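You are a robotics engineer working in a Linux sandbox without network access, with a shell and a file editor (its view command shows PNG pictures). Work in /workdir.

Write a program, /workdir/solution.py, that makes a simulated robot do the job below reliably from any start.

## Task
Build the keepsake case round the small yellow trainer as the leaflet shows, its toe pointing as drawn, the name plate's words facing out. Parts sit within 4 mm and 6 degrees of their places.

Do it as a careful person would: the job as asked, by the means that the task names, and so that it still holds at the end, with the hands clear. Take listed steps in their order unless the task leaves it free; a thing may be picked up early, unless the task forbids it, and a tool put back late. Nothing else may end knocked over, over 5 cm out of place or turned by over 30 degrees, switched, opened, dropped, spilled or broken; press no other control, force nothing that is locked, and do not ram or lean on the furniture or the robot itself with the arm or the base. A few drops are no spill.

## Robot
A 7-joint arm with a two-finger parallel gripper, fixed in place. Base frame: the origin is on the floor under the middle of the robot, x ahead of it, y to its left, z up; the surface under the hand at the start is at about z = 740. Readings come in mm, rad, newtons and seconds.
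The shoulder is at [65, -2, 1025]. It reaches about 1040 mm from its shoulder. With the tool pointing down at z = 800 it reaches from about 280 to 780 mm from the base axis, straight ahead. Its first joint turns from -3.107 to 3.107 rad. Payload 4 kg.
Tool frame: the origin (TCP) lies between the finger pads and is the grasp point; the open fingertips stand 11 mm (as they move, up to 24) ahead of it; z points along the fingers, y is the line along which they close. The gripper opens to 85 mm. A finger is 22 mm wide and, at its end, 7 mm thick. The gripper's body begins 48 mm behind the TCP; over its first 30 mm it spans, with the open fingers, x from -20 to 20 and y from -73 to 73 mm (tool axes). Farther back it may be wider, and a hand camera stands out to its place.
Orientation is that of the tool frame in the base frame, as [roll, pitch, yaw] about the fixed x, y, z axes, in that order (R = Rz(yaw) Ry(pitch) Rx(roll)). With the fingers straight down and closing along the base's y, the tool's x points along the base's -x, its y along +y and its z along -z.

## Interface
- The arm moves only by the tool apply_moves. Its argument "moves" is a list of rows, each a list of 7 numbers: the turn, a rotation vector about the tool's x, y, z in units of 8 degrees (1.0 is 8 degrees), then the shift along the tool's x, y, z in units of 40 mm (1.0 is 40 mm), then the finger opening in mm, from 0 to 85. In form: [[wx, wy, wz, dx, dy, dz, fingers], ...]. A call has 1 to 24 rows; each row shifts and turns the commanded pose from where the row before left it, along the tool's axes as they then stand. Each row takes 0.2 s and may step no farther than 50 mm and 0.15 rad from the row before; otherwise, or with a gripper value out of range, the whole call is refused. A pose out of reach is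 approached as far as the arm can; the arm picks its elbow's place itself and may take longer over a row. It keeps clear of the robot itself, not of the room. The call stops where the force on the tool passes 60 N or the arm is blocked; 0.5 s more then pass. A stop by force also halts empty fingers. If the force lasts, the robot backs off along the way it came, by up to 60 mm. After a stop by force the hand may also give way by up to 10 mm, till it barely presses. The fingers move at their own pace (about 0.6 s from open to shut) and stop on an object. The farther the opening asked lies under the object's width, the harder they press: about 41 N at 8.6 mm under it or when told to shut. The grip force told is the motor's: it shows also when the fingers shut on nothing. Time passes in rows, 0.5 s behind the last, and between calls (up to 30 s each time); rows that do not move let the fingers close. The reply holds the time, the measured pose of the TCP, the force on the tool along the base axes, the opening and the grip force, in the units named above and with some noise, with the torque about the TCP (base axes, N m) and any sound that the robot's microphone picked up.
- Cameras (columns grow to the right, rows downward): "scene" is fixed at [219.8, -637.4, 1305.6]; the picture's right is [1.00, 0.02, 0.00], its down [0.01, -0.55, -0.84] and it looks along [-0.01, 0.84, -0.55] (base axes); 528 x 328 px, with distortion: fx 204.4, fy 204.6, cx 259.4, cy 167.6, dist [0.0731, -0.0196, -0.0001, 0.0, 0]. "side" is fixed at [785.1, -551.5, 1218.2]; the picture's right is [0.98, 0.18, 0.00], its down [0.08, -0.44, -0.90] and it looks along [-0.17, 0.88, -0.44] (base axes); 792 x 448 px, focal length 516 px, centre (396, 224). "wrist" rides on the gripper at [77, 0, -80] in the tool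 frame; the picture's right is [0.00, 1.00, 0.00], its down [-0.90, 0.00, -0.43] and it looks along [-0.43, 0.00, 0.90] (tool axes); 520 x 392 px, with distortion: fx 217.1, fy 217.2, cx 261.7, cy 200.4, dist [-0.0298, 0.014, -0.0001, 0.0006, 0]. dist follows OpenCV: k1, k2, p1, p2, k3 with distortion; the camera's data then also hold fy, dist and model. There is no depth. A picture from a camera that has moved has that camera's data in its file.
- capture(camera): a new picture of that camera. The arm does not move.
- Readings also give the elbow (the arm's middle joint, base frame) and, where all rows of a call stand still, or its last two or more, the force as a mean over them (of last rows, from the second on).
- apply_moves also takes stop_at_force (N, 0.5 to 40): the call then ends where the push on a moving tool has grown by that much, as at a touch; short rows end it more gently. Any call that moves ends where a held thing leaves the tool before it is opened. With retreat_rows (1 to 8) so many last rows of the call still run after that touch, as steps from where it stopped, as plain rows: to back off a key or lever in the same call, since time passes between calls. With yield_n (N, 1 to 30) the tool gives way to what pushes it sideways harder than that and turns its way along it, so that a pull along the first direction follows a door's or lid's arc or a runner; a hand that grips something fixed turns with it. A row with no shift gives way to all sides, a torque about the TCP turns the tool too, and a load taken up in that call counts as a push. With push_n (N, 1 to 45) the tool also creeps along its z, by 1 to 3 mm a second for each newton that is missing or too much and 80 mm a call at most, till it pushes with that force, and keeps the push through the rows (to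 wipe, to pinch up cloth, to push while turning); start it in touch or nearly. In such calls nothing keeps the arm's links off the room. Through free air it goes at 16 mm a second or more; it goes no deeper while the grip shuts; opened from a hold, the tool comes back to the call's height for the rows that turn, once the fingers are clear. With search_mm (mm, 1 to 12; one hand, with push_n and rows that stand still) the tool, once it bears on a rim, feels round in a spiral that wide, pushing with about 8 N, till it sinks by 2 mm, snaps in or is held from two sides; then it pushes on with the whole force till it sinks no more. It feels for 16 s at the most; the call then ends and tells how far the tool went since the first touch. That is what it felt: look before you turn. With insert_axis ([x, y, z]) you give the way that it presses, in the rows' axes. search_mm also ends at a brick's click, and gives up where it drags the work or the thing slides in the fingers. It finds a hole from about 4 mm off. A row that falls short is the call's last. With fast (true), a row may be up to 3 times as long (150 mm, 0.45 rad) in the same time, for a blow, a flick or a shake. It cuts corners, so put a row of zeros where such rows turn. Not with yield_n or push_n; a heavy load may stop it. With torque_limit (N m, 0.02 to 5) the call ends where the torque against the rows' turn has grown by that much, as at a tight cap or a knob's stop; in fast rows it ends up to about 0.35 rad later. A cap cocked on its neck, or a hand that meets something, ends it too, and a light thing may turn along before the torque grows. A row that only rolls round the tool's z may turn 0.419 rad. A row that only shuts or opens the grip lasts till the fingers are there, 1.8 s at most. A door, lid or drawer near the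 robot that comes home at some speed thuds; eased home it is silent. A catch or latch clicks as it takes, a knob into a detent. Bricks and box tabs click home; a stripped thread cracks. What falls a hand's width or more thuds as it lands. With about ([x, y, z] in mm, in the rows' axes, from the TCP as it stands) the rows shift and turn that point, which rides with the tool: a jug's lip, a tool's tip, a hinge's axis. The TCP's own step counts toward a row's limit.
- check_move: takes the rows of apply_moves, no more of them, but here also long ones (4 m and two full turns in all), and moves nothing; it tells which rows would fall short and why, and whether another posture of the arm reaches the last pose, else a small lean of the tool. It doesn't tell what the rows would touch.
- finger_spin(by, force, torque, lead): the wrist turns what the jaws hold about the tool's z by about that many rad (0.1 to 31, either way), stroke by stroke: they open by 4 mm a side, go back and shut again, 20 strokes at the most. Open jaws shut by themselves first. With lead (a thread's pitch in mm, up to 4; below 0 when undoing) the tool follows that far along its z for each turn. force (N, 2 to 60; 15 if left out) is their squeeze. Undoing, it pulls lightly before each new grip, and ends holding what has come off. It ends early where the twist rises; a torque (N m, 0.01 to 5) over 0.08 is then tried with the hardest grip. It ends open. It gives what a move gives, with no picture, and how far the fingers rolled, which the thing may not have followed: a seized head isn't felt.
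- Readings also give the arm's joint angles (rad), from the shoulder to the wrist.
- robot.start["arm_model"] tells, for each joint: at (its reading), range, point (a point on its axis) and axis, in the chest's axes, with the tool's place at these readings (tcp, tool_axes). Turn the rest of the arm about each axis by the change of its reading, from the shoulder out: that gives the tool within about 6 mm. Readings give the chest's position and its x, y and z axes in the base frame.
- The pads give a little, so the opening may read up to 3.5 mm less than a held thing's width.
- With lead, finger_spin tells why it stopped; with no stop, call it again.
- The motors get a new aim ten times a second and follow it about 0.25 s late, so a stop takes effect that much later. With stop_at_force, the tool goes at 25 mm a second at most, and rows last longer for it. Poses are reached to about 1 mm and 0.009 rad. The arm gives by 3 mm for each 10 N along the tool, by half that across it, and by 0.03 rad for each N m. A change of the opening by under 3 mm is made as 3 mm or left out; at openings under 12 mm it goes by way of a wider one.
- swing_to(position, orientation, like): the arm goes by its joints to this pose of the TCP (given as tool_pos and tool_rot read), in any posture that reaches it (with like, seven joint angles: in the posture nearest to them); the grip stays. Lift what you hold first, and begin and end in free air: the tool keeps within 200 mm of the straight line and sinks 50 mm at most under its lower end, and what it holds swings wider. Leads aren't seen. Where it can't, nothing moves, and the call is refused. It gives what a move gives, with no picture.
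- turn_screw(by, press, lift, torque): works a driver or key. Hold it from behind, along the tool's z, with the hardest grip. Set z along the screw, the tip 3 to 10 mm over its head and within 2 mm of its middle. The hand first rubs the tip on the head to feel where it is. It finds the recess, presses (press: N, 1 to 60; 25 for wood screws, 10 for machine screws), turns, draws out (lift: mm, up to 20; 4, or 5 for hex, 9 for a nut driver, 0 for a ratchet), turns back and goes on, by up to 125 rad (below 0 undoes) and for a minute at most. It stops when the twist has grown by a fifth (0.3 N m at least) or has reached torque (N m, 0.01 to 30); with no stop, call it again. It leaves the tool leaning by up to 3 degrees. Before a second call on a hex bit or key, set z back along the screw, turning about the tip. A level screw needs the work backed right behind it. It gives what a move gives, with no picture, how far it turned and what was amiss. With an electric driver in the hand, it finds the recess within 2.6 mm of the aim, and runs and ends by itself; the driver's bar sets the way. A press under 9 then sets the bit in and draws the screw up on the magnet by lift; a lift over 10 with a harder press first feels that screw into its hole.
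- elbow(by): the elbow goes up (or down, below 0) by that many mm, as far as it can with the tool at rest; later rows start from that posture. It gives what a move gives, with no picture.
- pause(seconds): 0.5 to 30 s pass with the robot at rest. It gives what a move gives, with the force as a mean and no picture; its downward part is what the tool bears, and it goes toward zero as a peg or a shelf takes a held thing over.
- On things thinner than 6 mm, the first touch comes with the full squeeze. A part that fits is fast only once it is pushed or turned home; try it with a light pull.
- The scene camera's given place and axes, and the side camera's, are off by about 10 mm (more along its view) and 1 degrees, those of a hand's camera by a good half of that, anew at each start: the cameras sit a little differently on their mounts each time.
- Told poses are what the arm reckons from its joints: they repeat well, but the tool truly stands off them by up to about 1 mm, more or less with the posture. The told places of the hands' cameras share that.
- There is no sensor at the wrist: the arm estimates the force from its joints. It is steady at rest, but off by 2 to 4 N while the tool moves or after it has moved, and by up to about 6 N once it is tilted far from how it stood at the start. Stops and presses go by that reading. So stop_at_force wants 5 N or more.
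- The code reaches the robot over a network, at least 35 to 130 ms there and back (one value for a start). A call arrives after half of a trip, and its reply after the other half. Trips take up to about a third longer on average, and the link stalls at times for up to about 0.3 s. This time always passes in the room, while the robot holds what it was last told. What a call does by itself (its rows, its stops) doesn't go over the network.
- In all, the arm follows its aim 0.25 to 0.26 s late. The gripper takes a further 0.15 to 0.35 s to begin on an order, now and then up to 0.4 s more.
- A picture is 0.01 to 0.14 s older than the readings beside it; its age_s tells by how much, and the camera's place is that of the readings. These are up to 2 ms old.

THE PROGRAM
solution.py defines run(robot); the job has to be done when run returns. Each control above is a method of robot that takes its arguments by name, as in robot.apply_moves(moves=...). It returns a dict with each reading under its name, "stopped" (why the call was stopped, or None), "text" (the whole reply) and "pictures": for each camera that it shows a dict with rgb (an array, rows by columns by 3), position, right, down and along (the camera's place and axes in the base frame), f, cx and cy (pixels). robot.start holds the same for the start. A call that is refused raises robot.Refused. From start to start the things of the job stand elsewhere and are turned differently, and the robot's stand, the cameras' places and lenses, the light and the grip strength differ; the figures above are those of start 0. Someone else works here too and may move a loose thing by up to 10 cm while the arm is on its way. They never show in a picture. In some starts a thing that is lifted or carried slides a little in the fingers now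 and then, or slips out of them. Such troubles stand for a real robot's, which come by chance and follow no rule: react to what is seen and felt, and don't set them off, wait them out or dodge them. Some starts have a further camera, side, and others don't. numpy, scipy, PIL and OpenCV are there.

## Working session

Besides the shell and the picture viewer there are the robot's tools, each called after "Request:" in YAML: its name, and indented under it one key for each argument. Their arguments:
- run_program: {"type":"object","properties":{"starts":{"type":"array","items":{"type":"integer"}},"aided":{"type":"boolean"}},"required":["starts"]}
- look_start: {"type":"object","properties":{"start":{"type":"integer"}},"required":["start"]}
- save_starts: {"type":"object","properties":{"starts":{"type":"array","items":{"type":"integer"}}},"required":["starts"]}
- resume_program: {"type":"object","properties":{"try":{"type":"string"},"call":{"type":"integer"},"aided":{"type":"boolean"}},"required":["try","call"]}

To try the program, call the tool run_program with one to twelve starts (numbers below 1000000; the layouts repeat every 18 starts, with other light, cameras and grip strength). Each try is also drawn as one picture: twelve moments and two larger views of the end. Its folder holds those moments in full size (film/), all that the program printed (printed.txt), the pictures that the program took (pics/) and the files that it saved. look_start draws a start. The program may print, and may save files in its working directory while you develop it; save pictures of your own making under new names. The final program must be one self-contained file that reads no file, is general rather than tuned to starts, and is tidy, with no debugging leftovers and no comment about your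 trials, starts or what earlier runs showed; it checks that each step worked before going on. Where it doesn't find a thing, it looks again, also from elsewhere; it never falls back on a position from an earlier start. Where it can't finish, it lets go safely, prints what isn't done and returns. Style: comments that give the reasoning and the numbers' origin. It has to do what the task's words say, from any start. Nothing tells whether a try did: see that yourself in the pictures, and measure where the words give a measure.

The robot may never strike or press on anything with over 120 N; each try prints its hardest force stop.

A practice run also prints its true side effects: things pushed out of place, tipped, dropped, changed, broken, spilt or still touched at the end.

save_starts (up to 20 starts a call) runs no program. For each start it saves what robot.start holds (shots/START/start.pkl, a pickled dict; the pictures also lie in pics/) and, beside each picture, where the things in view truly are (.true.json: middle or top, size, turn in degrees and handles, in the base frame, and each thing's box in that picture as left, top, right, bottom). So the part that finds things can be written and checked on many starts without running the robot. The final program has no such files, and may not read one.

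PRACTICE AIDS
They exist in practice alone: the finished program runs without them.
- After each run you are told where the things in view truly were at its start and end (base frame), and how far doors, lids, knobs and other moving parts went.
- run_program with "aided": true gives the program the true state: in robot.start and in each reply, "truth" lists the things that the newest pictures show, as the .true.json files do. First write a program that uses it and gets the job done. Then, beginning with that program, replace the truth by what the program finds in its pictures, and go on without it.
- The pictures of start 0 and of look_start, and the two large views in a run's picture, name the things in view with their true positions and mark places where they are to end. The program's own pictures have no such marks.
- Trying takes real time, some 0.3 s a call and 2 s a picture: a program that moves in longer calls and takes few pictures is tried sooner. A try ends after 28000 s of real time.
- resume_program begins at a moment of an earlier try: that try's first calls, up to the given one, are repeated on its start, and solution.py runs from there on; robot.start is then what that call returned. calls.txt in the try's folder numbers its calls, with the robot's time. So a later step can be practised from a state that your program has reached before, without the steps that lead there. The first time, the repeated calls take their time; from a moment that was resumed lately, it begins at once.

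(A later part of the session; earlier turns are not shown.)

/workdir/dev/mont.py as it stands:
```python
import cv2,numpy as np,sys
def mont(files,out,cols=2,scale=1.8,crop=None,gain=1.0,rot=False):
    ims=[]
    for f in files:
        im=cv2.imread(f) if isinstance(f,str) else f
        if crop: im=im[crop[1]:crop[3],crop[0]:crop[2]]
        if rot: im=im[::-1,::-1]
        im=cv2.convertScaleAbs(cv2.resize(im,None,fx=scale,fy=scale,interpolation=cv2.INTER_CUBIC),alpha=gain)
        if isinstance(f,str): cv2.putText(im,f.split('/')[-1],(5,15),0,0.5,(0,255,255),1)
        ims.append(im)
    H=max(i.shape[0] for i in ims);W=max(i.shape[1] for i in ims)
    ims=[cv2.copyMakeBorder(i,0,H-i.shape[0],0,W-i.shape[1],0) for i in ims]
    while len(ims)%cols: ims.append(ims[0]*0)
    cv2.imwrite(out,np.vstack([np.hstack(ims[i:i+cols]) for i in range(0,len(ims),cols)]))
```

```bash
cd /workdir; sed -n 735,1045p solution.py
```

```text
SHORT_PANE, LONG_PANE = (slab('glass', length, 100, 1.5, enough=0.45) for length in (90, 216))
PLATE = slab('yellow pine', 60, 30, 3, enough=0.65, paint=lambda points, normals: 1 * (
    (normals[:, 1] < 0) & (np.abs(points[:, 0]) < 27) & (np.abs(points[:, 2] + 11.5) < 9)))

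# The lid may lie with one side on the board, tilted by some 4 degrees.
LID = Shape(
    'oak yellow', [outline(*LID_TOP, -20), outline(-29.5, 29.5, -6.5, 6.5, -0.7)],
    Boxes.of((*LID_TOP, -36, -20), (-30, 30, -7, 7, -20, 0)), (2, 2, 2, 2, 2, 1), enough=0.72,
    paint=lambda points, normals: 1 * (points[:, 2] > -19),
    marks=[('oak', ring(*LID_TOP, -20, -7)), ('oak', ring(*LID_TOP, -20, -35)),
           (NOT_OAK, ring(*LID_TOP, -20, 14))])


def mirrored(*points):
    """The edges along points, and along their mirror images in y."""
    return np.concatenate([path(*points), path(*points) * (1, -1, 1)])


def trainer_paint(points, normals):
    """Only the cloth on the sides and the forefoot counts: the rest is white, like the room's floor."""
    x, z, top = points[:, 0], points[:, 2], normals[:, 2] > 1e-6
    return np.where(top, (24 < x) & (x < 54), (-56 < x) & (x < 44) & (z > 16 - x / 12)) - 1


# The trainer's origin is under the middle of its sole, its toe towards +x. Its edges are the seams
# of the toe cap, the sole, the eyelet strips and the heel patch, and both sides of its round collar.
TRAINER = Shape(
    'yellow',
    [path((-55.6, 22.4, 47), (-56, 22.5, 21), (-31, 21, 18.5), (-11, 22, 14), (10, 26, 13.7), (28, 27, 13),
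          (47, 24, 12.3), (43, 22.5, 25), (37.3, 21.3, 34), (50.5, 11.4, 34), (57, 0.3, 34.5), (57.3, -8.3, 34.5),
          (51, -18, 34), (37.5, -24.6, 34), (43.5, -26.7, 25), (48.5, -28.6, 12.6), (32, -28.6, 13), (15, -26.4, 13.5),
          (-6, -20, 13.7), (-29.4, -19, 18), (-56, -22.2, 20.3), (-55.7, -22, 47)),
     mirrored((-22, 13, 65), (-21, 20.5, 64), (0, 19.5, 53), (16, 18.5, 44.5), (22, 16, 41), (23, 8, 41)),
     mirrored((-28, 14, 64.5), (-45, 16, 56), (-58.5, 15.5, 59.5), (-68, 13, 67), (-73.4, 7.4, 73), (-75.4, 0, 73)),
     mirrored((-26, 18.6, 65.5), (-46, 21.8, 56.5), (-62, 21.6, 60.5), (-71.5, 18.6, 68), (-79.3, 10.7, 72),
              (-82, 0, 72.5))],
    Boxes.of((-76, 56, -19, 19, 0, 31), (-76, -20, -19, 19, 31, 55), (-83, -76, -11, 11, 0, 72),
             (8, 60, -25, 21, 0, 24), (60, 80, -18, 10, 2, 21))
    + Boxes.of((-26, 26, -17, 17, -18, 0)).at(shift(0, 0, 52) @ turn(y=27)),
    (2, 2, 0.4, 0, 0, 1.5), enough=0.68, twins=[180], paint=trainer_paint,
    marks=[('yellow', [(x, y, 36) for x in (-40, -20, 0, 20) for y in (-23, 23)] + [(34, y, 36) for y in (-14, 0, 14)]),
           ('white', [(68, y, 26) for y in (-12, 0, 12)] + [(76, 0, 26)]),
           ('white pine', [(x, 0, 52) for x in (-10, 0, 10)]),
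           ('pine table oak felt', ring(-84, 84, -32, 32, 26, 14, 4))])

# The rack holds the wall and the panes, the board the posts and the plate; the trainer stands on it.
RACK_TOP, BOARD_TOP = (-145, 145, -100, 100), (-135, 135, -150, 150)
RACK = Shape(
    'pine', [outline(*RACK_TOP, 0)],
    Boxes.of((*RACK_TOP, -9, 0), *[(x - 13, x + 13, 57, 83, 0, 16) for x in (-113, 113)],
             *[(x - half, x + half, y + 2 * side, y + 8 * side, 0, 18)
               for x, y, half in ((0, 0, 70), (-70, -70, 30), (70, -70, 30)) for side in (-1, 1)]),
    (2, 2, 0.3, 0, 0, 0.7),
    marks=[('pine white', ring(*RACK_TOP, 0, -7)), ('pine white', ring(*RACK_TOP, 0, -50)),
           ('table white oak', ring(*RACK_TOP, 0, 7))])
BOARD = Shape(
    'pine', [outline(*BOARD_TOP, 0)],
    Boxes.of((*BOARD_TOP, -9, 0), *[(x - 13, x + 13, -88, -62, 0, 16) for x in (-105, -45)],
             *[(-95, -55, -128 + 2 * side, -128 + 8 * side, 0, 9) for side in (-1, 1)]),
    (2, 2, 0.3, 0, 0, 0.7),
    marks=[('pine oak', ring(*BOARD_TOP, 0, -7)), ('pine', ring(*BOARD_TOP, 0, -25)),
           ('table white oak', ring(*BOARD_TOP, 0, 7))])

# The leaflet's origin is the middle of its foot; it leans back (+y) by 25 degrees. It only has to
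# be kept clear of, for which its colours place it well enough.
LEAFLET = Shape(
    'mixed', [np.empty((0, 2, 3))], Boxes.of((-212, 212, -3, 6, 0, 295)).at(turn(x=-25)), None,
    marks=[('white', [(x, 3, 6) for x in range(-200, 201, 25)]),
           ('table pine oak', [(x, -10, 6) for x in range(-200, 201, 25)]),
           ('white', [(x, 0.466 * z, z) for x in (-200, 200) for z in (30, 70)]),
           ('table pine oak', [(x, 0.466 * z, z) for x in (-224, 224) for z in (30, 70)])])


class Thing:
    """A thing and where it is: `local` is its pose on its `bearer`, which it moves with.

    A thing that stands by itself has no bearer; `level` is the height of its origin then.
    """

    def __init__(self, name, shape, level=None, marks=()):
        self.name, self.shape, self.level, self.marks = name, shape, level, list(marks)
        self.bearer = self.local = None

    @property
    def pose(self):
        return self.local if self.bearer is None else self.bearer.pose @ self.local

    def put(self, pose, bearer=None):
        self.bearer, self.local = bearer, pose if bearer is None else inv(bearer.pose) @ pose


class Part(Thing):
    """A thing that goes into the case.

    `places` are the poses in the case that are equally right, `entry` is how deep it goes in.
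    `holder` and `home` say where the kit keeps it, `sunk` how deep it stands in there.
    `grips` are for when it stands, `holds` as for odd_grips().
    """

    def __init__(self, name, shape, places, entry, grips, holds=(), holder=None, home=None, sunk=FREE, level=None):
        super().__init__(name, shape, level)
        self.places, self.entry, self.grips, self.holds = places, entry, grips, holds
        self.holder, self.home, self.sunk = holder, home, sunk
        self.grip = self.place = None   # as chosen by Job.plan()
        self.taken_from = None          # the pose and the bearer before it was last picked up
        self.lost_at = None             # where it was last known to be, till it is seen again
        self.astray = False             # whether it may lie any way
        self.doubtful = False           # whether it has been dropped or missed before
        self.balked = []                # the grips (poses of the tool) that were blocked where it now lies

    def height_over(self, place):
        return self.pose[2, 3] - place[2, 3]

    def homes(self, pitch):
        """Where it may stand in its holder: a sheet that has been put back can be far along its slot."""
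        slack = 45 * (self.shape in (SHORT_PANE, LONG_PANE, PLATE) and self.taken_from is not None)
        return [self.holder.pose @ self.home @ shift(x) for x in range(-slack, slack + 1, pitch) if self.holder]

    def miss(self):
        """It wasn't where it seemed to be. Once, it may have been moved; twice, it has fallen."""
        self.astray, self.doubtful = self.astray or self.doubtful, True


class Grip:
    """The tool's pose on a part, for a `spot` of the part that is to lie `depth` behind the tips.

    `taking` and `leaving` are the open hand's poses from the grip outwards, for a part that has fallen.
    """

    def __init__(self, spot, heading, lean, width, cost, depth=11.0, play=22.0):
        self.width, self.cost, self.doubt = width, cost, 2.0
        self.pose = spot @ pointing_down(heading, lean) @ shift(z=depth - fingertip(width))
        self.opening = min(width + play, 78)
        self.taking = self.leaving = np.array([shift(z=back) @ self.pose for back in (0, 15, 30, 45)])

    def askew(self, angle):
        """The same grip turned about a post, which the pads then hold by its edges unless it gives."""
        grip, way = copy.copy(self), turn(z=angle)
        grip.pose, grip.taking, grip.leaving = way @ self.pose, way @ self.taking, way @ self.leaving
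        grip.width, grip.cost = self.width + 3, self.cost + 2 + abs(angle) / 5
        return grip

    def holds(self, gap):
        """Whether the fingers are on the part; the pads may give by 3.5 mm, empty they read under 1."""
        return max(self.width - 1.5 - self.doubt, 1.0) < gap < self.width + self.doubt


def edge_grips(width, offsets):
    """From above, 25 mm down a top edge. Upright and central is best: the part can't swing then."""
    return [Grip(shift(x, 0, -25), heading, lean, width, abs(lean) / 10 + abs(x) / 15)
            for x in offsets for heading in (0, 180) for lean in range(-40, 21, 10)]


POST_GRIPS = [Grip(shift(z=-22), heading, lean, 18, abs(lean) / 10)
              for heading in (0, 90, 180, 270) for lean in range(-40, 21, 10)]
# The case leaves no room to take the trainer by its sides, so the heel's wall is pinched. That
# wall is 7 mm thick and slopes by 7 degrees; with the pads along it, the trainer hangs level.
HEEL = shift(-76.5, 0, 55)
TRAINER_GRIPS = [Grip(HEEL @ turn(y=7), heading, lean, 7, abs(lean) / 8)
                 for heading in (90, 270) for lean in range(-30, 21, 10)]
# The slot is 25 mm from the long pane, too near for the fingers' links: the plate goes by its ends.
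PLATE_GRIPS = [Grip(shift(0, y, -5), heading, lean, 60, abs(lean) / 15 + abs(y) / 6)
               for y in (0, -4) for heading in (90, 270) for lean in range(-25, 26, 5)]
# The lid's handle is taken across or by its ends, whichever lets the tool lean out to reach it.
LID_GRIPS = [Grip(shift(z=-6 if abs(lean) < 25 else -3), heading, lean, width, abs(lean) / 15 + width / 60)
             for heading, width in ((0, 14), (90, 60), (180, 14), (270, 60)) for lean in range(-50, 21, 10)]


@functools.cache
def odd_grips(part):
    """Grips from all sides on a fallen part, the cheaper the more of the pads is on it.

    Its holds are (point, heading, width, slope, how far the fingertips may go past the point crosswise).
    """
    pad = np.array(list(itertools.product(np.arange(-10.75, 11, 0.5), [0], np.arange(-19.75, 0, 0.5))))
    solids, grips = part.shape.solids, []
    for (point, heading, width, slope, beyond), lean in itertools.product(part.holds, range(-180, 180, 10)):
        along, across = np.abs(turn(z=lean)[:2, 0])
        depth = np.clip((beyond - 11 * along) / max(across, 1e-6), -40, 11)
        grip = Grip(shift(*point) @ turn(y=slope), heading, lean, width, abs(point[0]) / 40, depth, play=12)
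        areas = [solids.contain(carry(grip.pose, pad + (0, side * (width / 2 - 0.2), fingertip(width)))).sum() / 4
                 for side in (-1, 1)]
        area = min(areas)
        if part.shape is TRAINER:   # of which only the sole is flat
            area, grip.doubt, grip.opening = max(areas), 9.0, width + 18
        if area > (10 if part.shape is PLATE else 80) and hand(grip.opening).at(grip.pose).gap(solids) > 1:
            grip.cost += 2 * np.log2(440 / area)
            grip.taking = grip.leaving = np.array([grip.pose @ shift(z=-back) for back in (0, 15, 30, 45)])
            grips.append(grip)
            # Where the fingers stop short, the tool can lean across a lying post, to reach further out.
            if part.shape is POST and beyond <= 3:
                grips += [grip.askew(side * (22 - 3.3 * beyond)) for side in (-1, 1)]
    return grips


def scoops(pane, ground):
    """Grips on a pane that the hand can't line up with as it lies; it is too wide for the jaws.

    One pad goes under an edge at a slant, and raises it till the pane stands between the fingers.
    """
    for side in (0, 90, 180, 270):
        # In the hinge's frame, z leads from the far edge to the near one and y is up from the underside.
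        frame = pane.shape.middle @ turn(y=side)
        frame = frame @ turn(z=180 * ((pane.pose @ frame)[2, 1] < 0))
        half, _, depth = np.abs(frame[:3, :3]).T @ pane.shape.solids.half[0]
        hinge, xs, pushes = frame @ shift(0, -1.5, -depth), np.arange(-half, half, 3), np.arange(0, 101, 2)
        ahead = carry(pane.pose @ hinge, [[(x, 0, -push) for push in pushes] for x in xs])
        free = np.where(ground.room(ahead) < -3, pushes, np.inf).min(1)
        touching = xs[free <= free.min() + 2]
        # About a hinge that slopes by much, a pane doesn't swing.
        slants = (20, 35, 45, 60, 72, 82) if abs((pane.pose @ hinge)[2, 0]) < 0.45 else (20,)
        for along in np.linspace(11 - half, half - 11, 2 * int(half / 20) + 1):
            # What is met to one side of the push only turns the pane.
            stop = free.min() if touching.min() - 11 <= along <= touching.max() + 11 else np.inf
            for slant, lean in itertools.product(slants, (-20, 0, 20)):
                yield from scoop(pane, ground, hinge @ shift(along), 2 * depth, stop, slant, lean, abs(along) / 30)


def scoop(pane, ground, hinge, span, stop, slant, lean, cost):
    """One such grip, for either side of the camera, if it can work; the pane slides for `stop` if pushed."""

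    def pad(raised, pushed, overlap):
        """The end of the pad, with the edge on it; its z points back along the finger."""
        edge = hinge @ shift(z=-pushed) @ turn(x=-raised) @ shift(z=span)
        return edge @ turn(x=raised - slant) @ shift(z=-overlap) @ turn(y=lean)

    # It reaches as far under the edge as the ground allows; on a flat pane it only meets the edge's face.
    tip = list(itertools.product((-11, 0, 11), (0, -4, -7.5), [0]))
    overlap = next((overlap for overlap in np.arange(12, -2.1, -0.5) if all(
        ground.room(carry(pane.pose @ pad(0, pushed, overlap), tip)).min() > 0.6 for pushed in (-8, 3))), None)
    if overlap is None:
        return
    # A pad that is within 43 degrees of upright just pushes a level pane along, unless something stops
    # that. Each degree of the pane's slope allows half a degree more.
    rise, slope = np.degrees(np.arcsin((pane.pose @ [pad(0, 0, 0), hinge])[[0, 1], 2, [1, 2]]))
    pressed = overlap < 1 or rise + slope / 2 < 43
    push = stop if pressed else 0
    if push == np.inf:
        return
    # The pad gains on the edge as it rises, so that the edge can't slip off it.
    way = [pad(share * (slant - 10), push + 3 + 8 * share, overlap) for share in np.linspace(1, 0, 6)]
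    way = [shift(*-8 * (way[0] @ turn(y=-lean))[:3, 2]) @ way[0], *way,
           pad(0, -4 - overlap * np.cos(np.radians(slant)), overlap)]
    cost += 5 + slant / 15 + abs(lean) / 10 + 16 / (overlap + 4) + span / 60 + 6 * pressed + push / 30
    for heading in (0, 180):
        # It is taken to be as deep in the hand as it can get; by how much it isn't is felt later.
        grip = Grip(hinge @ shift(0, 1.5, span - overlap - 20) @ turn(y=lean), heading, 0, 3, cost, depth=0, play=29)
        grip.taking = way @ shift(0, grip.opening / 2, fingertip(grip.opening)) @ pointing_down(heading)
        yield grip


def face_holds(xs, zs):
    return [((x, 0, z), heading, 3, 0, 99) for x in xs for z in zs for heading in (0, 180)]


# The fingertips stop 2 mm short of what a post lies on, and just short of the wall's board. For
# the thin plate they go down till they touch.
POST_HOLDS = [((0, 0, z), heading, 18, 0, beyond)
              for z in (-22, -50, -80) for heading in (0, 90, 180, 270) for beyond in (99, 7, 3, 0)]
WALL_HOLDS = ([((x, 0, z), heading, 4, 0, 99) for x in (-50, 0, 50) for z in (-22, -82) for heading in (0, 180)]
              + [((x, 0, z), heading, 18, 0, -2.5 if heading % 180 else 99)
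                 for x in (-113, 113) for z in (-22, -55) for heading in (0, 90, 180, 270)])
# On its side, the trainer is taken between the sole and the collar or the forefoot's top.
TRAINER_HOLDS = [((x, 0, top / 2), heading, top, 90, beyond)
                 for x, top, beyond in ((-46, 60, -3), (42, 38, 4)) for heading in (90, 270)]
PLATE_HOLDS = (face_holds((-24, 0, 24), (-3, -15, -27))
               + [((0, 0, z), heading, 60, 0, beyond)
                  for z in (-10, -15, -20) for heading in (90, 270) for beyond in (99, 2.3)]
               + [((x, 0, -15), heading, 30, 90, 1.8) for x in (-15, 0, 15) for heading in (90, 270)])


def kit():
    """The leaflet, the base and the trays; and the parts in the leaflet's order."""
    base, leaflet = Thing('base', BASE, FLOOR), Thing('leaflet', LEAFLET, TABLE)
    # What stands on a tray at the start tells which way round it is.
    rack = Thing('rack', RACK, TRAY, [('oak felt', [(x, 70, 70) for x in range(-113, 114, 28)])])
    board = Thing('board', BOARD, TRAY, [('oak', [(x, -75, z) for x in (-105, -45) for z in (50, 90)])])

    def either_way(pose):
        return [pose, pose @ turn(z=180)]

    def pane(name, shape, place, home):
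        holds = face_holds(np.linspace(-1, 1, 5) * (shape.solids.half[0, 0] - 12), (-12, -50, -88))
        return Part(name, shape, either_way(place), POST_HEIGHT, edge_grips(3, (0, -15, 15)), holds, rack, home, 18)

    def post(name, place, x):
        return Part(name, POST, [place], PEG, POST_GRIPS, POST_HOLDS, board, shift(x, -75, 118), 16)

    parts = [
        Part('back wall', WALL, [shift(0, 50, POST_HEIGHT)], PEG, edge_grips(4, (0, -15, 15)),
             WALL_HOLDS, rack, shift(0, 70, 118), 16),
        post('left post', shift(-113, -50, POST_HEIGHT), -105),
        post('right post', shift(113, -50, POST_HEIGHT) @ turn(z=90), -45),
        Part('trainer', TRAINER, [shift(0.7, 0.7, 1)], FREE, TRAINER_GRIPS, TRAINER_HOLDS, level=TRAY),
        pane('left pane', SHORT_PANE, shift(-113, 0, 100) @ turn(z=90), shift(-70, -70, 100)),
        pane('right pane', SHORT_PANE, shift(113, 0, 100) @ turn(z=90), shift(70, -70, 100)),
        pane('long pane', LONG_PANE, shift(0, -50, 100), shift(0, 0, 100)),
        Part('name plate', PLATE, [shift(0, -76.25, 22)], 8, PLATE_GRIPS,
             PLATE_HOLDS, board, shift(-75, -128, 30), 9),
        Part('lid', LID, either_way(shift(z=128)), 5, LID_GRIPS, level=TRAY + 36)]
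    return [leaflet, base, board, rack], parts


# --------------------------------------------------------------------------- finding what has fallen

def tinted(colour, panes):
    """A colour as it shows through a number of panes, each of which pulls it towards blue-green."""
    return (-0.14, 0.06) + 0.68 ** panes * (np.array(colour) - (-0.14, 0.06))
```

```bash
cd /workdir; grep -n "note(" src/h_job.py | head -40; (for k in 144 148; do timeout 280 python3 dev/rp.py 049_start$k > /tmp/rp$k.txt 2>&1 & done; wait); grep -n -i "trainer\|turn" /tmp/rp144.txt /tmp/rp148.txt
```

```text
70:        note('plan', part, round(float(best), 1), len(grips), len(goals), part.grip and six_of(part.grip.pose))
153:                note('rest', part, six_of(poses[choice]), poses[choice][2, :3], len(part.grip.taking), 'tilt', 180 - tilt_of(part.pose @ part.grip.taking[0]), part.grip.cost)
203:                note('located', part, fit)
221:        note('brass', side, round(float(yellow - self.cast[1]), 2), carry(inv(plate.pose), view.eye(self.mount)))
245:            note('before the grip', part, fit, near)
275:        note('gripped', part, self.arm.gap)
307:        note('in hand', part, moved, fit)
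323:        note('in hand', trainer, fit)
346:            note('hover', part)
377:        note('felt', part, np.array(aside), part.height_over(place), self.arm.force)
389:            note('entering', pane, depth, met, pane.height_over(goal @ pane.local), self.arm.force[2] - free)
405:        note('felt', pane, np.array(nudge), pane.height_over(place), self.arm.force)
455:            note('placed', part, fit, off)
494:        note('handy', six_of(inv(self.base.pose) @ goal))
507:        note('slid', six_of(self.slid))
/tmp/rp144.txt:5:  v3 survey: trainer [ 767.  206. -129.] 0.79
/tmp/rp144.txt:12:  v7 twins: trainer [0.41, 0.91]
/tmp/rp144.txt:13:  v7 settled: trainer {sup 0.91/0.85 n807 d [-0.  -0.2 -0.2  0.   0.  -0.1]}
/tmp/rp144.txt:59:  v24 twins: trainer [0.93, 0.46]
/tmp/rp144.txt:60:  v24 located: trainer {sup 0.93/0.92 n388 d [ 0.   0.   0.2  0.   0.  -0. ]}
/tmp/rp144.txt:61:  v24 plan: trainer 2.7 7 1 [ -74.95    2.24   67.62  119.41 -118.14    3.13]
/tmp/rp144.txt:62:  v25 before the grip: trainer {sup 0.89/0.88 n557 d [-0.1  0.1  0.3  0.   0.  -0. ]} {sup 0.88/0.86 n168 d [-0.   0.2 -0.2  0.   0.  -0. ]}
/tmp/rp144.txt:63:  v25 gripped: trainer 7
/tmp/rp144.txt:64:  v25 plan: trainer 2.5 1 1 [ -74.95    2.24   67.62  119.41 -118.14    3.13]
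/tmp/rp144.txt:65:  v26 hover: trainer
/tmp/rp144.txt:67:  v27 in hand: trainer {sup 0.84/0.84 n113 d [ 0.5 -0.1  0.1 -0.3 -0.1  0.5]}
/tmp/rp144.txt:69:  v28 placed: trainer {sup 0.90/0.89 n207 d [-0.3 -2.7  0.3  0.   0.  -1.4]} [-0.3  -2.65  0.27  0.    0.   -1.38]
/tmp/rp148.txt:5:  v3 survey: trainer [ 752.  280. -133.] 0.75
/tmp/rp148.txt:12:  v7 twins: trainer [0.38, 0.84]
/tmp/rp148.txt:13:  v7 settled: trainer {sup 0.84/0.81 n869 d [-0.1 -0.   0.1  0.   0.  -0.2]}
/tmp/rp148.txt:59:  v24 twins: trainer [0.89, 0.49]
/tmp/rp148.txt:60:  v24 located: trainer {sup 0.89/0.89 n389 d [0.  0.  0.2 0.  0.  0. ]}
/tmp/rp148.txt:61:  v24 plan: trainer 2.6 7 1 [ -74.95    2.24   67.62  119.41 -118.14    3.13]
/tmp/rp148.txt:62:  v25 before the grip: trainer {sup 0.84/0.82 n561 d [-0.2 -0.3 -0.9  0.   0.   0. ]} {sup 0.92/0.91 n173 d [-0.4 -0.5  0.5  0.   0.   0.2]}
/tmp/rp148.txt:63:  v25 gripped: trainer 7
/tmp/rp148.txt:64:  v25 plan: trainer 2.4 1 1 [ -74.95    2.24   67.62  119.41 -118.14    3.13]
/tmp/rp148.txt:65:  v26 hover: trainer
/tmp/rp148.txt:67:  v27 in hand: trainer {sup 0.82/0.78 n121 d [ 1.6 -1.5 -0.5 -2.   0.1 -0.5]}
/tmp/rp148.txt:69:  v28 placed: trainer {sup 0.92/0.91 n207 d [-0.7 -2.8  0.2  0.   0.  -0.5]} [-0.66 -2.83  0.21  0.    0.   -0.47]
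```

```bash
cd /workdir; sed -n 1810,1930p solution.py
```

```text
        effort = moves.any(1) + np.hypot(moves[:, 0], moves[:, 1]) / 60 + np.abs(moves[:, 2]) / 40
        # In all, the base has to stay within 5 cm and 30 degrees of where it stood.
        whole = self.slid @ inv(case) @ cases
        too_far = (np.hypot(whole[:, 0, 3], whole[:, 1, 3]) > 44) | (whole[:, 0, 0] < np.cos(np.radians(26)))
        effort[too_far & moves.any(1)] = np.inf
        solids = self.solids([self.base] + [part for part in self.parts if part.bearer is self.base])
        for move in moves[np.argsort(strain + effort)]:
            if not move.any():
                return None
            if min(BASE.solids.at(moved(move * share)).gap(solids) for share in (1, 0.5)) > 6:
                return moved(move)

    # ---- taking

    def locate(self, part):
        """Measure a part where it stands, after making sure of what it stands in; returns the views."""
        for _ in range(0 if part.astray else 3):
            at_home = part.holder and part.bearer is part.holder
            if at_home:
                part.put(part.holder.pose @ part.home, part.holder)
            point, yaw = part.shape.solids.at(part.pose).middle[0], yaw_of(part.pose)
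            if part.bearer is None:
                views = self.look_round(point)
            else:
                views = [self.look_at(point, [yaw - 90, yaw + 90], -45 if part.shape is PLATE else 0)]
            if part.bearer is None or self.confirm(part.bearer, views):
                fit = max((self.settle(part, views, pose, 3) for pose in (part.homes(9) if at_home else [part.pose])),
                          key=lambda fit: fit.support)
                if fit.good:
                    part.put(fit.pose, part.bearer)
                    if part.shape is PLATE and self.faces_back(part, views[0]):
                        part.put(part.pose @ turn(z=180), part.bearer)
                    part.lost_at = None
                    return views
                if part.lost_at is not None:
                    break
            if not self.find_again(part.bearer or part):
                break
        return self.seek(part)

    def faces_back(self, plate, view):
        """Whether the words are on the plate's +y side: they stand on grey, its back is bare brass."""
        side = np.sign(carry(inv(plate.pose), view.eye(self.mount))[1])
        face = [[(x, 1.5 * side, z) for x in range(-20, 21, 2)] for z in range(-15, -6, 2)]
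        yellow = np.median(sample(chroma(view), view.pixels(carry(plate.pose, face), self.mount))[..., 1])
        return (yellow - self.cast[1] > 0.6) == (side < 0)

    def upright(self, part):
        """A part's pose once the pads have squared it: a leaning sheet stands up on its foot.

        The plate, taken by its ends, doesn't; but in the kit it is more upright than a picture can tell.
        """
        if part.shape is LID or part.astray or part.shape is PLATE and part.taken_from:
            return part.pose
        foot = part.pose @ part.shape.foot
        return shift(*foot[:3, 3]) @ turn(z=yaw_of(foot)) @ inv(part.shape.foot)

    def grasp(self, part, views):
        """Close the fingers on a part by the chosen grip."""
        arm, grip = self.arm, part.grip
        above = part.shape.solids.at(part.pose).heights[1] + 15
        arm.fingers(grip.opening)
        self.travel(self.off_and_up(part, grip, self.upright(part) @ grip.taking, above)[-1])
        if not part.astray:
            # A last look, from close by: it may have been moved while the arm was on its way.
            view = self.shoot()
            fit = self.fit(part, views + [view], hunt=2)
            near = self.fit(part, [view], fit.pose, hunt=0)
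            if not (fit.good and near.support > 0.8 * part.shape.enough):
                part.miss()
                raise Trouble(f'the {part.name} is no longer where it was seen')
            part.put(fit.pose, part.bearer)
        way = self.off_and_up(part, grip, self.upright(part) @ grip.taking, above)
        stopped = arm.line(*way[::-1], speed=40, stop_at_force=12 if part.shape.glass and part.astray else 8)
        # Next to a fallen part, the fingertips may well touch what it lies on.
        if not stopped or np.linalg.norm(arm.pose[:3, 3] - way[0][:3, 3]) < 3:
            arm.fingers(max(0, grip.width - 15))
            arm.rest_a_moment()
        gap = arm.gap
        if not grip.holds(gap):
            arm.fingers(grip.opening)
            reached = np.argmin([np.linalg.norm((pose - arm.pose)[:3, 3]) for pose in way])
            self.checked(arm.line(*way[reached + 1:], speed=50))
            if stopped and part.astray:
                part.balked.append(way[0])
            part.miss()
            raise Trouble(f'the fingers stand {gap} mm apart at the {part.name}' + f' ({stopped})' * bool(stopped))
        part.balked.clear()
        if part.bearer is not self.base:
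            part.taken_from = self.upright(part), part.bearer
        # The pads centre the part and square it; only in their plane does it stay as it stood.
        off = six_of(inv(arm.pose) @ way[0]) * (1, 0, 1, 0, 1, 0)
        part.put(arm.pose @ step(off) @ inv(grip.pose), arm)

    def pick(self, part, views):
        """Take a part and lift it clear of what it stood in."""
        self.grasp(part, views)
        clear = part.shape.solids.at(part.pose).heights[0] + self.LIFT
        self.checked(self.arm.line(*self.column(self.arm.aim, part.shape.solids.at(part.local), clear), speed=30))

    # ---- placing

    def against_felt(self, post):
        """A view of a held post with the felt behind its foot: against oak, a socket's rim is taken for that."""
        arm, back = self.arm, self.arm.aim
        foot, eye = (post.pose @ POST.foot)[:3, 3], (back @ self.mount)[:3, 3]
        # The line of sight slants by up to 30 degrees; to the felt's front it passes over the wall from any side.
        # A fifth of the way to the camera, the foot is 40 mm up and the fingers are higher than the wall.
        goal = shift(*carry(self.base.pose, (0, -25, 0)) - foot + (eye - foot) / 5) @ back
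        if post.grip not in post.grips or arm.strain(goal, 0) == np.inf:
            return self.shoot()
        self.travel(goal)
        view = self.shoot()
        self.travel(shift(z=5) @ back)
        return view

    def follow_slide(self, part, felt=False):
        """Allow for a held part having slid and turned in the plane of the pads; its height may have been `felt`."""
        # A pane shows only its edge, and the plate is too small to tell a turn from a shift.
        if part.shape not in (WALL, POST, LID):
            return
```

```bash
cd /workdir; (for k in 142 151; do timeout 500 python3 dev/rp.py 049_start$k > /tmp/rp$k.txt 2>&1 & done; wait); grep -n -i "plate\|placed\|differs\|end\|Trouble" /tmp/rp142.txt; echo; grep -n "placed" /tmp/rp151.txt /tmp/rp144.txt /tmp/rp148.txt
```

```text
31:  v11 placed: back wall {sup 0.94/0.83 n447 d [ 0.  -0.1  0.8  0.   0.  -0. ]} [ 0.04 -0.07  0.79  0.    0.   -0.04]
42:  v15 placed: left post {sup 0.95/0.90 n208 d [-0.7 -0.4  0.1  0.   0.   0.6]} [-0.69 -0.43  0.13  0.    0.    0.59]
50:  v18 call 119: pose differs by 177
52:Trouble with the right post: the right post slipped out of the fingers.
53:  v18 call 119: pose differs by 96
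54:  v19 call 122: pose differs by 139
55:  v20 call 128: pose differs by 134
56:  v21 call 131: pose differs by 178
67:  v29 call 192: pose differs by 69
81:  v35 placed: right post {sup 1.00/1.00 n210 d [-0.6 -0.4  0.2  0.   0.   0.8]} [-0.58 -0.38  0.17  0.    0.    0.76]
92:  v41 placed: trainer {sup 0.92/0.90 n203 d [-0.1  2.  -0.1  0.   0.  -0. ]} [-0.14  2.   -0.08  0.    0.   -0.03]
124:  v54 twins: name plate [0.78]
125:  v54 located: name plate {sup 0.78/0.57 n88 d [-0.   0.3  0.1  0.6  0.  -0. ]}
127:  v54 plan: name plate 2.8 44 1 [ -0.     0.     1.52 127.28 127.28   0.  ]
128:  v55 before the grip: name plate {sup 0.88/0.82 n166 d [-0.2 -0.   0.2 -2.7  0.   0. ]} {sup 0.90/0.90 n73 d [-0.1 -0.4  0.3 -1.   0.   0.2]}
129:  v55 gripped: name plate 60
130:  v55 plan: name plate 2.7 1 1 [ -0.     0.     1.52 127.28 127.28   0.  ]
131:  v56 hover: name plate
134:  v57 placed: name plate {sup 0.77/0.74 n60 d [ 0.1  0.2 -0.  -5.9  0.  -0. ]} [ 0.08  3.31 -0.16 -5.88 -0.   -0.05]
136:  v58 placed: name plate {sup 0.75/0.75 n130 d [-0.2  0.2  0.1 -6.5  0.  -0. ]} [-0.19  3.52 -0.11 -6.45  0.   -0.02]
137:Trouble with the name plate: the name plate is not seen in its place.
139:  v59 twins: name plate [0.88]
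140:  v59 located: name plate {sup 0.88/0.88 n73 d [0.2 0.1 0.1 0.1 0.  0. ]}
142:  v59 plan: name plate 4.3 18 1 [  -0.     -5.13    1.42 -122.05 -122.05  -10.68]
143:  v60 before the grip: name plate {sup 0.85/0.85 n132 d [ 0.2  0.1 -0.1 -0.6  0.  -0.1]} {sup 0.83/0.83 n58 d [-0.  -0.1  0.1 -0.3  0.  -0.1]}
144:  v60 gripped: name plate 60
145:  v60 plan: name plate 4.2 1 1 [  -0.     -5.13    1.42 -122.05 -122.05  -10.68]
146:  v61 hover: name plate
149:  v62 placed: name plate {sup 0.86/0.86 n73 d [ 0.6  0.1  0.1  1.   0.  -0. ]} [ 0.61 -0.38  0.08  0.97 -0.   -0.04]
158:  v68 placed: lid {sup 0.97/0.95 n138 d [-1.   0.7  0.  -0.1 -0.3  0.2]} [-1.14  0.74  0.03 -0.08 -0.28  0.23]

/tmp/rp151.txt:28:  v11 placed: back wall {sup 0.91/0.84 n446 d [ 0.  -0.2  0.8  0.   0.   0.1]} [ 0.03 -0.2   0.77  0.    0.    0.11]
/tmp/rp151.txt:47:  v18 placed: left post {sup 0.92/0.83 n212 d [-0.4 -0.7  0.   0.   0.   0.9]} [-0.45 -0.68  0.02  0.    0.    0.86]
/tmp/rp151.txt:58:  v22 placed: right post {sup 0.97/0.86 n210 d [-1.2 -0.9  0.1  0.   0.   0.4]} [-1.23 -0.92  0.1   0.    0.    0.39]
/tmp/rp151.txt:69:  v28 placed: trainer {sup 0.85/0.85 n203 d [ 0.3  2.2 -0.2  0.   0.   0.7]} [ 0.28  2.24 -0.18  0.    0.    0.73]
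/tmp/rp151.txt:111:  v44 placed: name plate {sup 0.78/0.78 n72 d [0.5 0.1 0.1 0.3 0.  0. ]} [ 0.52 -0.05  0.07  0.26  0.    0.01]
/tmp/rp151.txt:120:  v50 placed: lid {sup 0.97/0.96 n137 d [-0.5  0.2  0.2 -0.2  0.2  0.2]} [-0.38  0.29  0.16 -0.16  0.18  0.18]
/tmp/rp144.txt:28:  v11 placed: back wall {sup 0.98/0.94 n393 d [-0.4 -0.1  0.9  0.   0.   0.1]} [-0.45 -0.12  0.87  0.    0.    0.12]
/tmp/rp144.txt:47:  v18 placed: left post {sup 0.97/0.83 n212 d [-0.9  0.   0.3  0.   0.  -0.7]} [-0.85  0.05  0.26  0.    0.   -0.74]
/tmp/rp144.txt:58:  v22 placed: right post {sup 0.97/0.64 n210 d [ 0.5 -0.3  0.3  0.   0.   1.7]} [ 0.52 -0.35  0.33  0.    0.    1.74]
/tmp/rp144.txt:69:  v28 placed: trainer {sup 0.90/0.89 n207 d [-0.3 -2.7  0.3  0.   0.  -1.4]} [-0.3  -2.65  0.27  0.    0.   -1.38]
/tmp/rp144.txt:111:  v44 placed: name plate {sup 0.92/0.92 n64 d [-0.5  0.3  0.   1.   0.   0. ]} [-0.48 -0.25  0.03  1.01  0.    0.04]
/tmp/rp144.txt:120:  v50 placed: lid {sup 0.91/0.84 n138 d [-0.1 -0.5  0.1 -0.1  0.4  0.6]} [ 0.16 -0.42  0.12 -0.12  0.39  0.6 ]
/tmp/rp148.txt:28:  v11 placed: back wall {sup 0.95/0.91 n396 d [-0.2 -0.6  0.9  0.   0.  -0. ]} [-0.18 -0.63  0.86  0.    0.   -0.02]
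/tmp/rp148.txt:47:  v18 placed: left post {sup 0.96/0.64 n213 d [-0.7 -0.2  0.3  0.   0.  -0.5]} [-0.69 -0.17  0.26  0.    0.   -0.5 ]
/tmp/rp148.txt:58:  v22 placed: right post {sup 0.93/0.83 n214 d [-0.2 -0.   0.2  0.   0.   0.6]} [-0.15 -0.02  0.25  0.    0.    0.56]
/tmp/rp148.txt:69:  v28 placed: trainer {sup 0.92/0.91 n207 d [-0.7 -2.8  0.2  0.   0.  -0.5]} [-0.66 -2.83  0.21  0.    0.   -0.47]
/tmp/rp148.txt:111:  v44 placed: name plate {sup 0.89/0.89 n62 d [ 0.2  0.3  0.1 -0.3  0.  -0.1]} [ 0.19  0.41  0.09 -0.29 -0.   -0.09]
/tmp/rp148.txt:120:  v50 placed: lid {sup 0.91/0.89 n138 d [-0.7 -0.6 -0.   0.3  0.1 -0.1]} [-0.63 -0.83 -0.04  0.31  0.13 -0.09]
```

View /workdir/runs/049_start147/film.png

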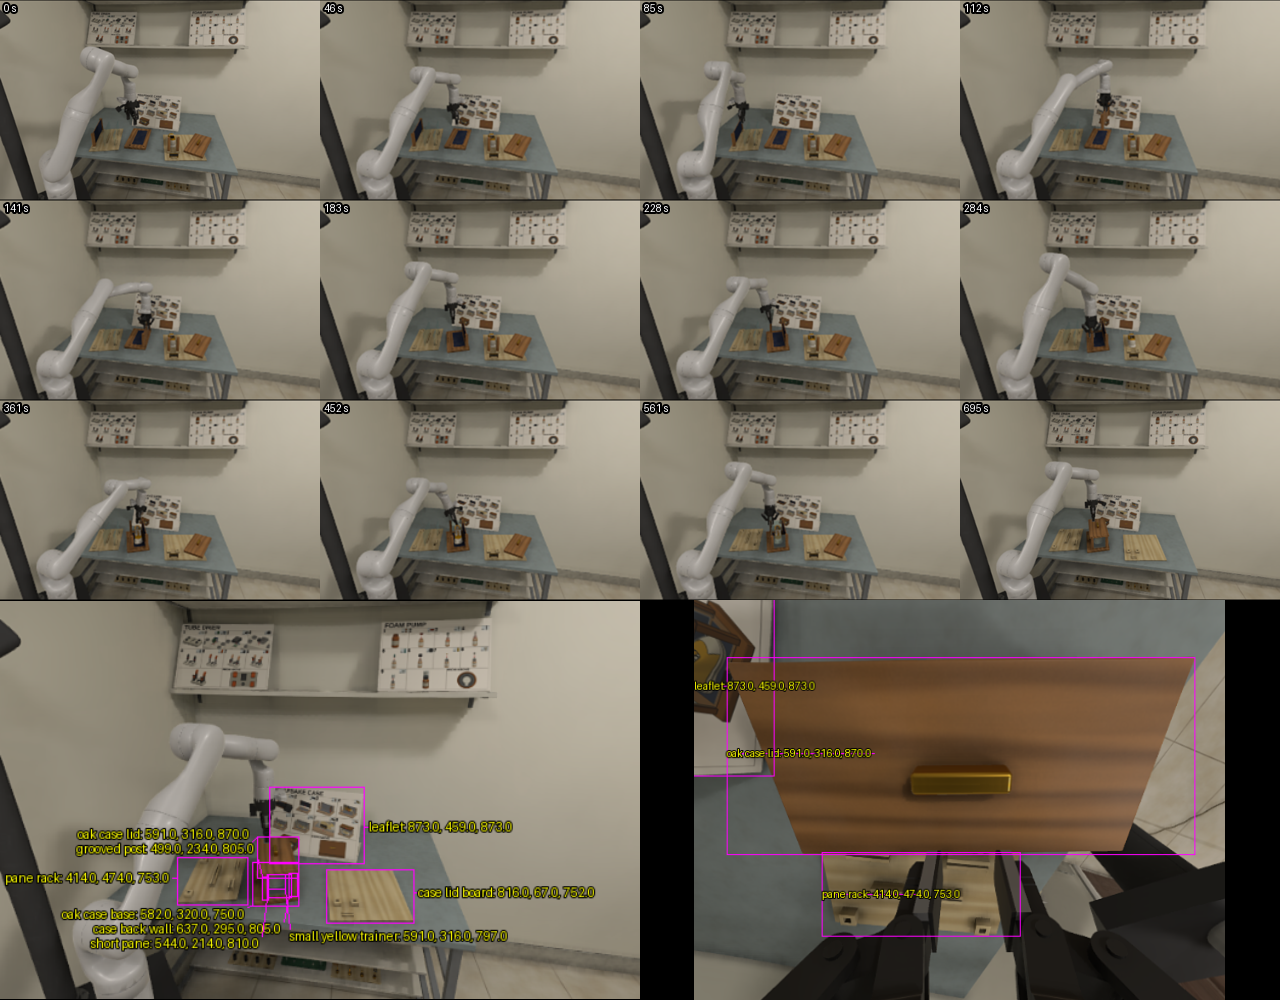

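View /workdir/runs/049_start149/film.png

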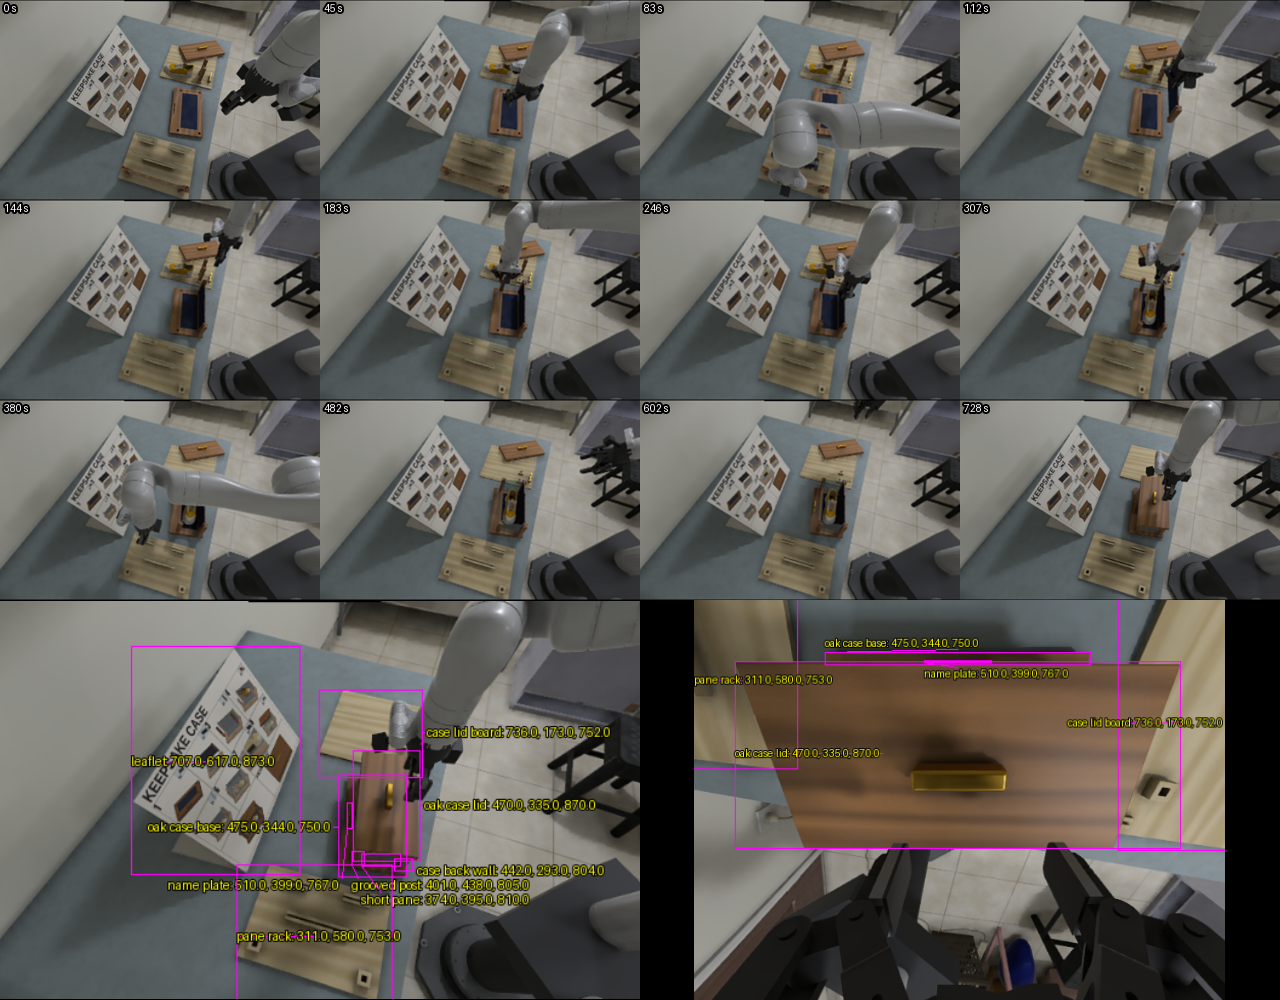

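```bash
cd /workdir; for pair in "147 149" "143 145" "146 150"; do (for k in $pair; do timeout 180 python3 dev/rp.py 049_start$k > /tmp/rp$k.txt 2>&1 & done; wait); done; for k in 143 145 146 147 149 150; do echo == $k; grep "placed\|Trouble\|^end" /tmp/rp$k.txt | sed 's/{.*}//'; done; echo; grep -A14 Trouble /tmp/rp147.txt | cut -c1-170; echo; grep -A14 Trouble /tmp/rp149.txt | cut -c1-170
```

```text
== 143
  v11 placed: back wall  [ 0.13 -0.33  0.72  0.    0.    0.1 ]
  v15 placed: left post  [-0.43 -0.43  0.09  0.    0.   -0.13]
  v19 placed: right post  [-0.6  -0.25  0.24  0.    0.    0.38]
  v25 placed: trainer  [-0.09 -0.43  0.05  0.    0.   -0.47]
  v41 placed: name plate  [ 0.13 -0.35  0.04  0.53  0.   -0.03]
  v47 placed: lid  [ 0.58  0.25 -0.02 -0.22  0.3  -0.02]
== 145
  v11 placed: back wall  [ 0.24 -0.3   0.97  0.    0.    0.17]
  v15 placed: left post  [-0.78 -1.1  -0.02  0.    0.    0.6 ]
  v19 placed: right post  [-0.95 -0.72  0.1   0.    0.   -0.72]
  v25 placed: trainer  [-0.48 -0.68  0.45  0.    0.    0.24]
  v41 placed: name plate  [ 0.65 -0.42  0.11  0.85 -0.   -0.02]
  v47 placed: lid  [-1.1  -0.17  0.24  0.   -0.21  0.17]
== 146
  v11 placed: back wall  [-0.05 -0.03  0.63  0.    0.    0.08]
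  v18 placed: left post  [-1.07 -0.12 -0.    0.    0.   -0.19]
  v22 placed: right post  [ 0.08 -0.56  0.19  0.    0.    0.93]
  v28 placed: trainer  [-0.06  0.99  0.32  0.    0.   -0.02]
  v44 placed: name plate  [0.25 0.45 0.08 0.03 0.   0.01]
  v50 placed: lid  [ 0.86 -0.82  0.12  0.01  0.02  0.05]
== 147
  v11 placed: back wall  [ 0.09 -0.23  0.76  0.    0.   -0.01]
Trouble with the left post: the base is not seen.
Trouble with the left post: the left post slipped out of the fingers.
end Done()
== 149
  v11 placed: back wall  [-0.04 -0.22  1.01  0.    0.   -0.01]
  v15 placed: left post  [-1.22 -0.11  0.21  0.    0.   -0.44]
  v19 placed: right post  [-0.04 -0.43  0.26  0.    0.    0.57]
  v25 placed: trainer  [-0.68  0.38  0.79  0.    0.    0.04]
  v41 placed: name plate  [-0.04 -0.23  0.13  1.12 -0.    0.03]
Trouble with the lid: the lid slipped out of the fingers.
  v56 placed: lid  [-1.14 -0.24  0.26  0.27 -0.17 -0.28]
== 150
  v11 placed: back wall  [-0.21 -0.25  0.53  0.    0.    0.14]
  v15 placed: left post  [-0.92  0.04 -0.03  0.    0.   -0.65]
  v19 placed: right post  [ 0.13 -0.41  0.06  0.    0.    0.89]
  v25 placed: trainer  [-1.06  1.52  0.35  0.    0.   -0.12]
  v41 placed: name plate  [ 0.12 -0.31  0.09  0.98  0.   -0.02]
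  v47 placed: lid  [-1.05  0.36  0.06 -0.18 -0.1   0.06]

Trouble with the left post: the base is not seen.
  v20 call 149: pose differs by 57
  v20 confirm: board {sup 1.00/1.00 n36 d [-0.  -0.4 -0.   0.   0.  -0. ]}
  v20 twins: left post [0.25]
  v20 located: left post {sup 0.25/0.25 n212 d [-0.5 -0.5 -0.1  0.   0.   1.5]}
  v21 call 159: pose differs by 286
  v22 call 171: pose differs by 370
  v22 twins: board [0.31]
  v22 found again: board {sup 0.31/0.20 n13 d [-0.3  3.6 -0.   0.   0.  -0.5]}
  v23 call 174: pose differs by 166
  v24 call 177: pose differs by 184
  v24 twins: board [0.97]
  v24 found again: board {sup 0.97/0.95 n108 d [ 0.  0. -0.  0.  0. -0.]}
  v25 call 183: pose differs by 101
  v25 confirm: board {sup 0.99/0.98 n42 d [-0.7  0.2  0.2  0.   0.  -0.1]}
--
Trouble with the left post: the left post slipped out of the fingers.
  v41 call 295: pose differs by 140
  v42 call 305: pose differs by 126
  v43 call 318: pose differs by 149
  v44 call 323: pose differs by 535
  v44 review: base {sup 0.73/0.72 n800 d [0.  0.1 0.  0.  0.  0.1]}
  v44 review: board {sup 0.63/0.47 n119 d [-0.8 -0.6 -0.5  0.   0.  -0. ]}
  v44 review: rack {sup 0.89/0.86 n182 d [ 0.1 -0.3 -0.   0.   0.  -0. ]}
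  v44 review: trainer {sup 0.21/0.13 n364 d [-2.7 -0.4  0.1  0.   0.  -0.6]}
  v44 review: lid {sup 0.98/0.96 n177 d [-1.2 -0.6 -0.  -0.7  0.2  0.1]}
  v45 call 329: pose differs by 275
  v46 call 338: pose differs by 183
  v47 call 349: pose differs by 184
  v48 call 352: pose differs by 345
  v48 sought: left post {sup 0.60/0.38 n667 d [ 0.3  0.   0.4 -0.   0.   0.3]} 0.01 [ 0.27 -0.    0.96]

Trouble with the lid: the lid slipped out of the fingers.
  v45 confirm: base {sup 0.91/0.90 n187 d [ 0.3 -0.6  0.4  0.   0.   0.1]}
  v46 call 326: pose differs by 292
  v47 call 329: pose differs by 249
  v48 call 334: pose differs by 232
  v49 call 337: pose differs by 305
  v49 review: base {sup 0.74/0.68 n265 d [-0.5  0.   0.2  0.   0.  -0.4]}
  v49 review: board {sup 0.97/0.93 n259 d [-0.3  0.7 -0.1  0.   0.  -0.1]}
  v49 review: rack {sup 0.00/0.00 n0 d [0. 0. 0. 0. 0. 0.]}
  v49 review: trainer {sup 0.78/0.69 n191 d [ 1.4  0.8 -0.   0.   0.   0.9]}
  v53 sought: lid {sup 0.85/0.81 n1125 d [ 0.  0.  0. -0.  0. -0.]} 1.99 [0.03 0.06 1.  ]
  v53 plan: lid 3.3 6 2 [   0.      2.23    0.13  116.4  -116.4    20.53]
  v53 gripped: lid 60
  v53 plan: lid 3.2 1 2 [   0.      2.23    0.13  116.4  -116.4    20.53]
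  v54 hover: lid
```

```bash
cd /workdir; cmp solution.py runs/049_start151/solution.py && echo "same as run"; grep -n "^import\|^from" solution.py; echo ---; grep -n -i "note(\|open(\|pickle\|truth\|imwrite\|debug\|todo\|trial\|earlier\|\blayout\|np\.load\|np\.save\|sleep" solution.py; echo ---; grep -n "print(" solution.py; echo ---; grep -n -i "#.*\(start\|\brun\b\|\btry\b\|tries\)" solution.py; awk 'length>125' solution.py | wc -l; python3 -m pyflakes solution.py 2>&1 | head; sed -n 1,40p solution.py
```

```text
same as run
5:import copy
6:import functools
7:import itertools
9:import cv2
10:import numpy as np
11:from scipy.ndimage import maximum_filter, minimum_filter
12:from scipy.spatial.transform import Rotation
---
---
1497:                print(f'Looking again: {trouble}.')
2173:                print(f'Trouble with the {part.name}: {trouble}.')
2184:            print(f'After the fall, {trouble}.')
2195:            print(f'While clearing up: {trouble}.')
2213:        print('The case is built.')
2215:        print(f'Stopped: {trouble}. Not in place: {", ".join(part.name for part in to_do)}.')
---
178:    # (stretched) from the shoulder. The last joint ends at 3.05 rad; beyond 2.45 the arm starts
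1011:    # What stands on a tray at the start tells which way round it is.
1223:    # Half of them start square to the table, as things mostly lie.
1276:    # Edges that run side by side may have caught it askew, so it is also tried square to the table.
0
python3.13: No module named pyflakes
"""Build the keepsake case round the trainer, in the leaflet's order.

Units are mm and degrees; a pose is a 4x4 matrix in the robot's base frame.
"""
import copy
import functools
import itertools

import cv2
import numpy as np
from scipy.ndimage import maximum_filter, minimum_filter
from scipy.spatial.transform import Rotation


class Stuck(Exception):
    """The job can't go on; the text says what was seen or felt."""


class Trouble(Stuck):
    """A step didn't work, but is worth another try."""


# --------------------------------------------------------------------------- poses

def shift(x=0.0, y=0.0, z=0.0):
    pose = np.eye(4)
    pose[:3, 3] = x, y, z
    return pose


def turn(x=0.0, y=0.0, z=0.0):
    """The turn by a rotation vector in degrees."""
    pose = np.eye(4)
    pose[:3, :3] = cv2.Rodrigues(np.radians([x, y, z]))[0]
    return pose


def step(six):
    """A shift (mm) followed by a turn (degrees)."""
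    return shift(*six[:3]) @ turn(*six[3:])
```

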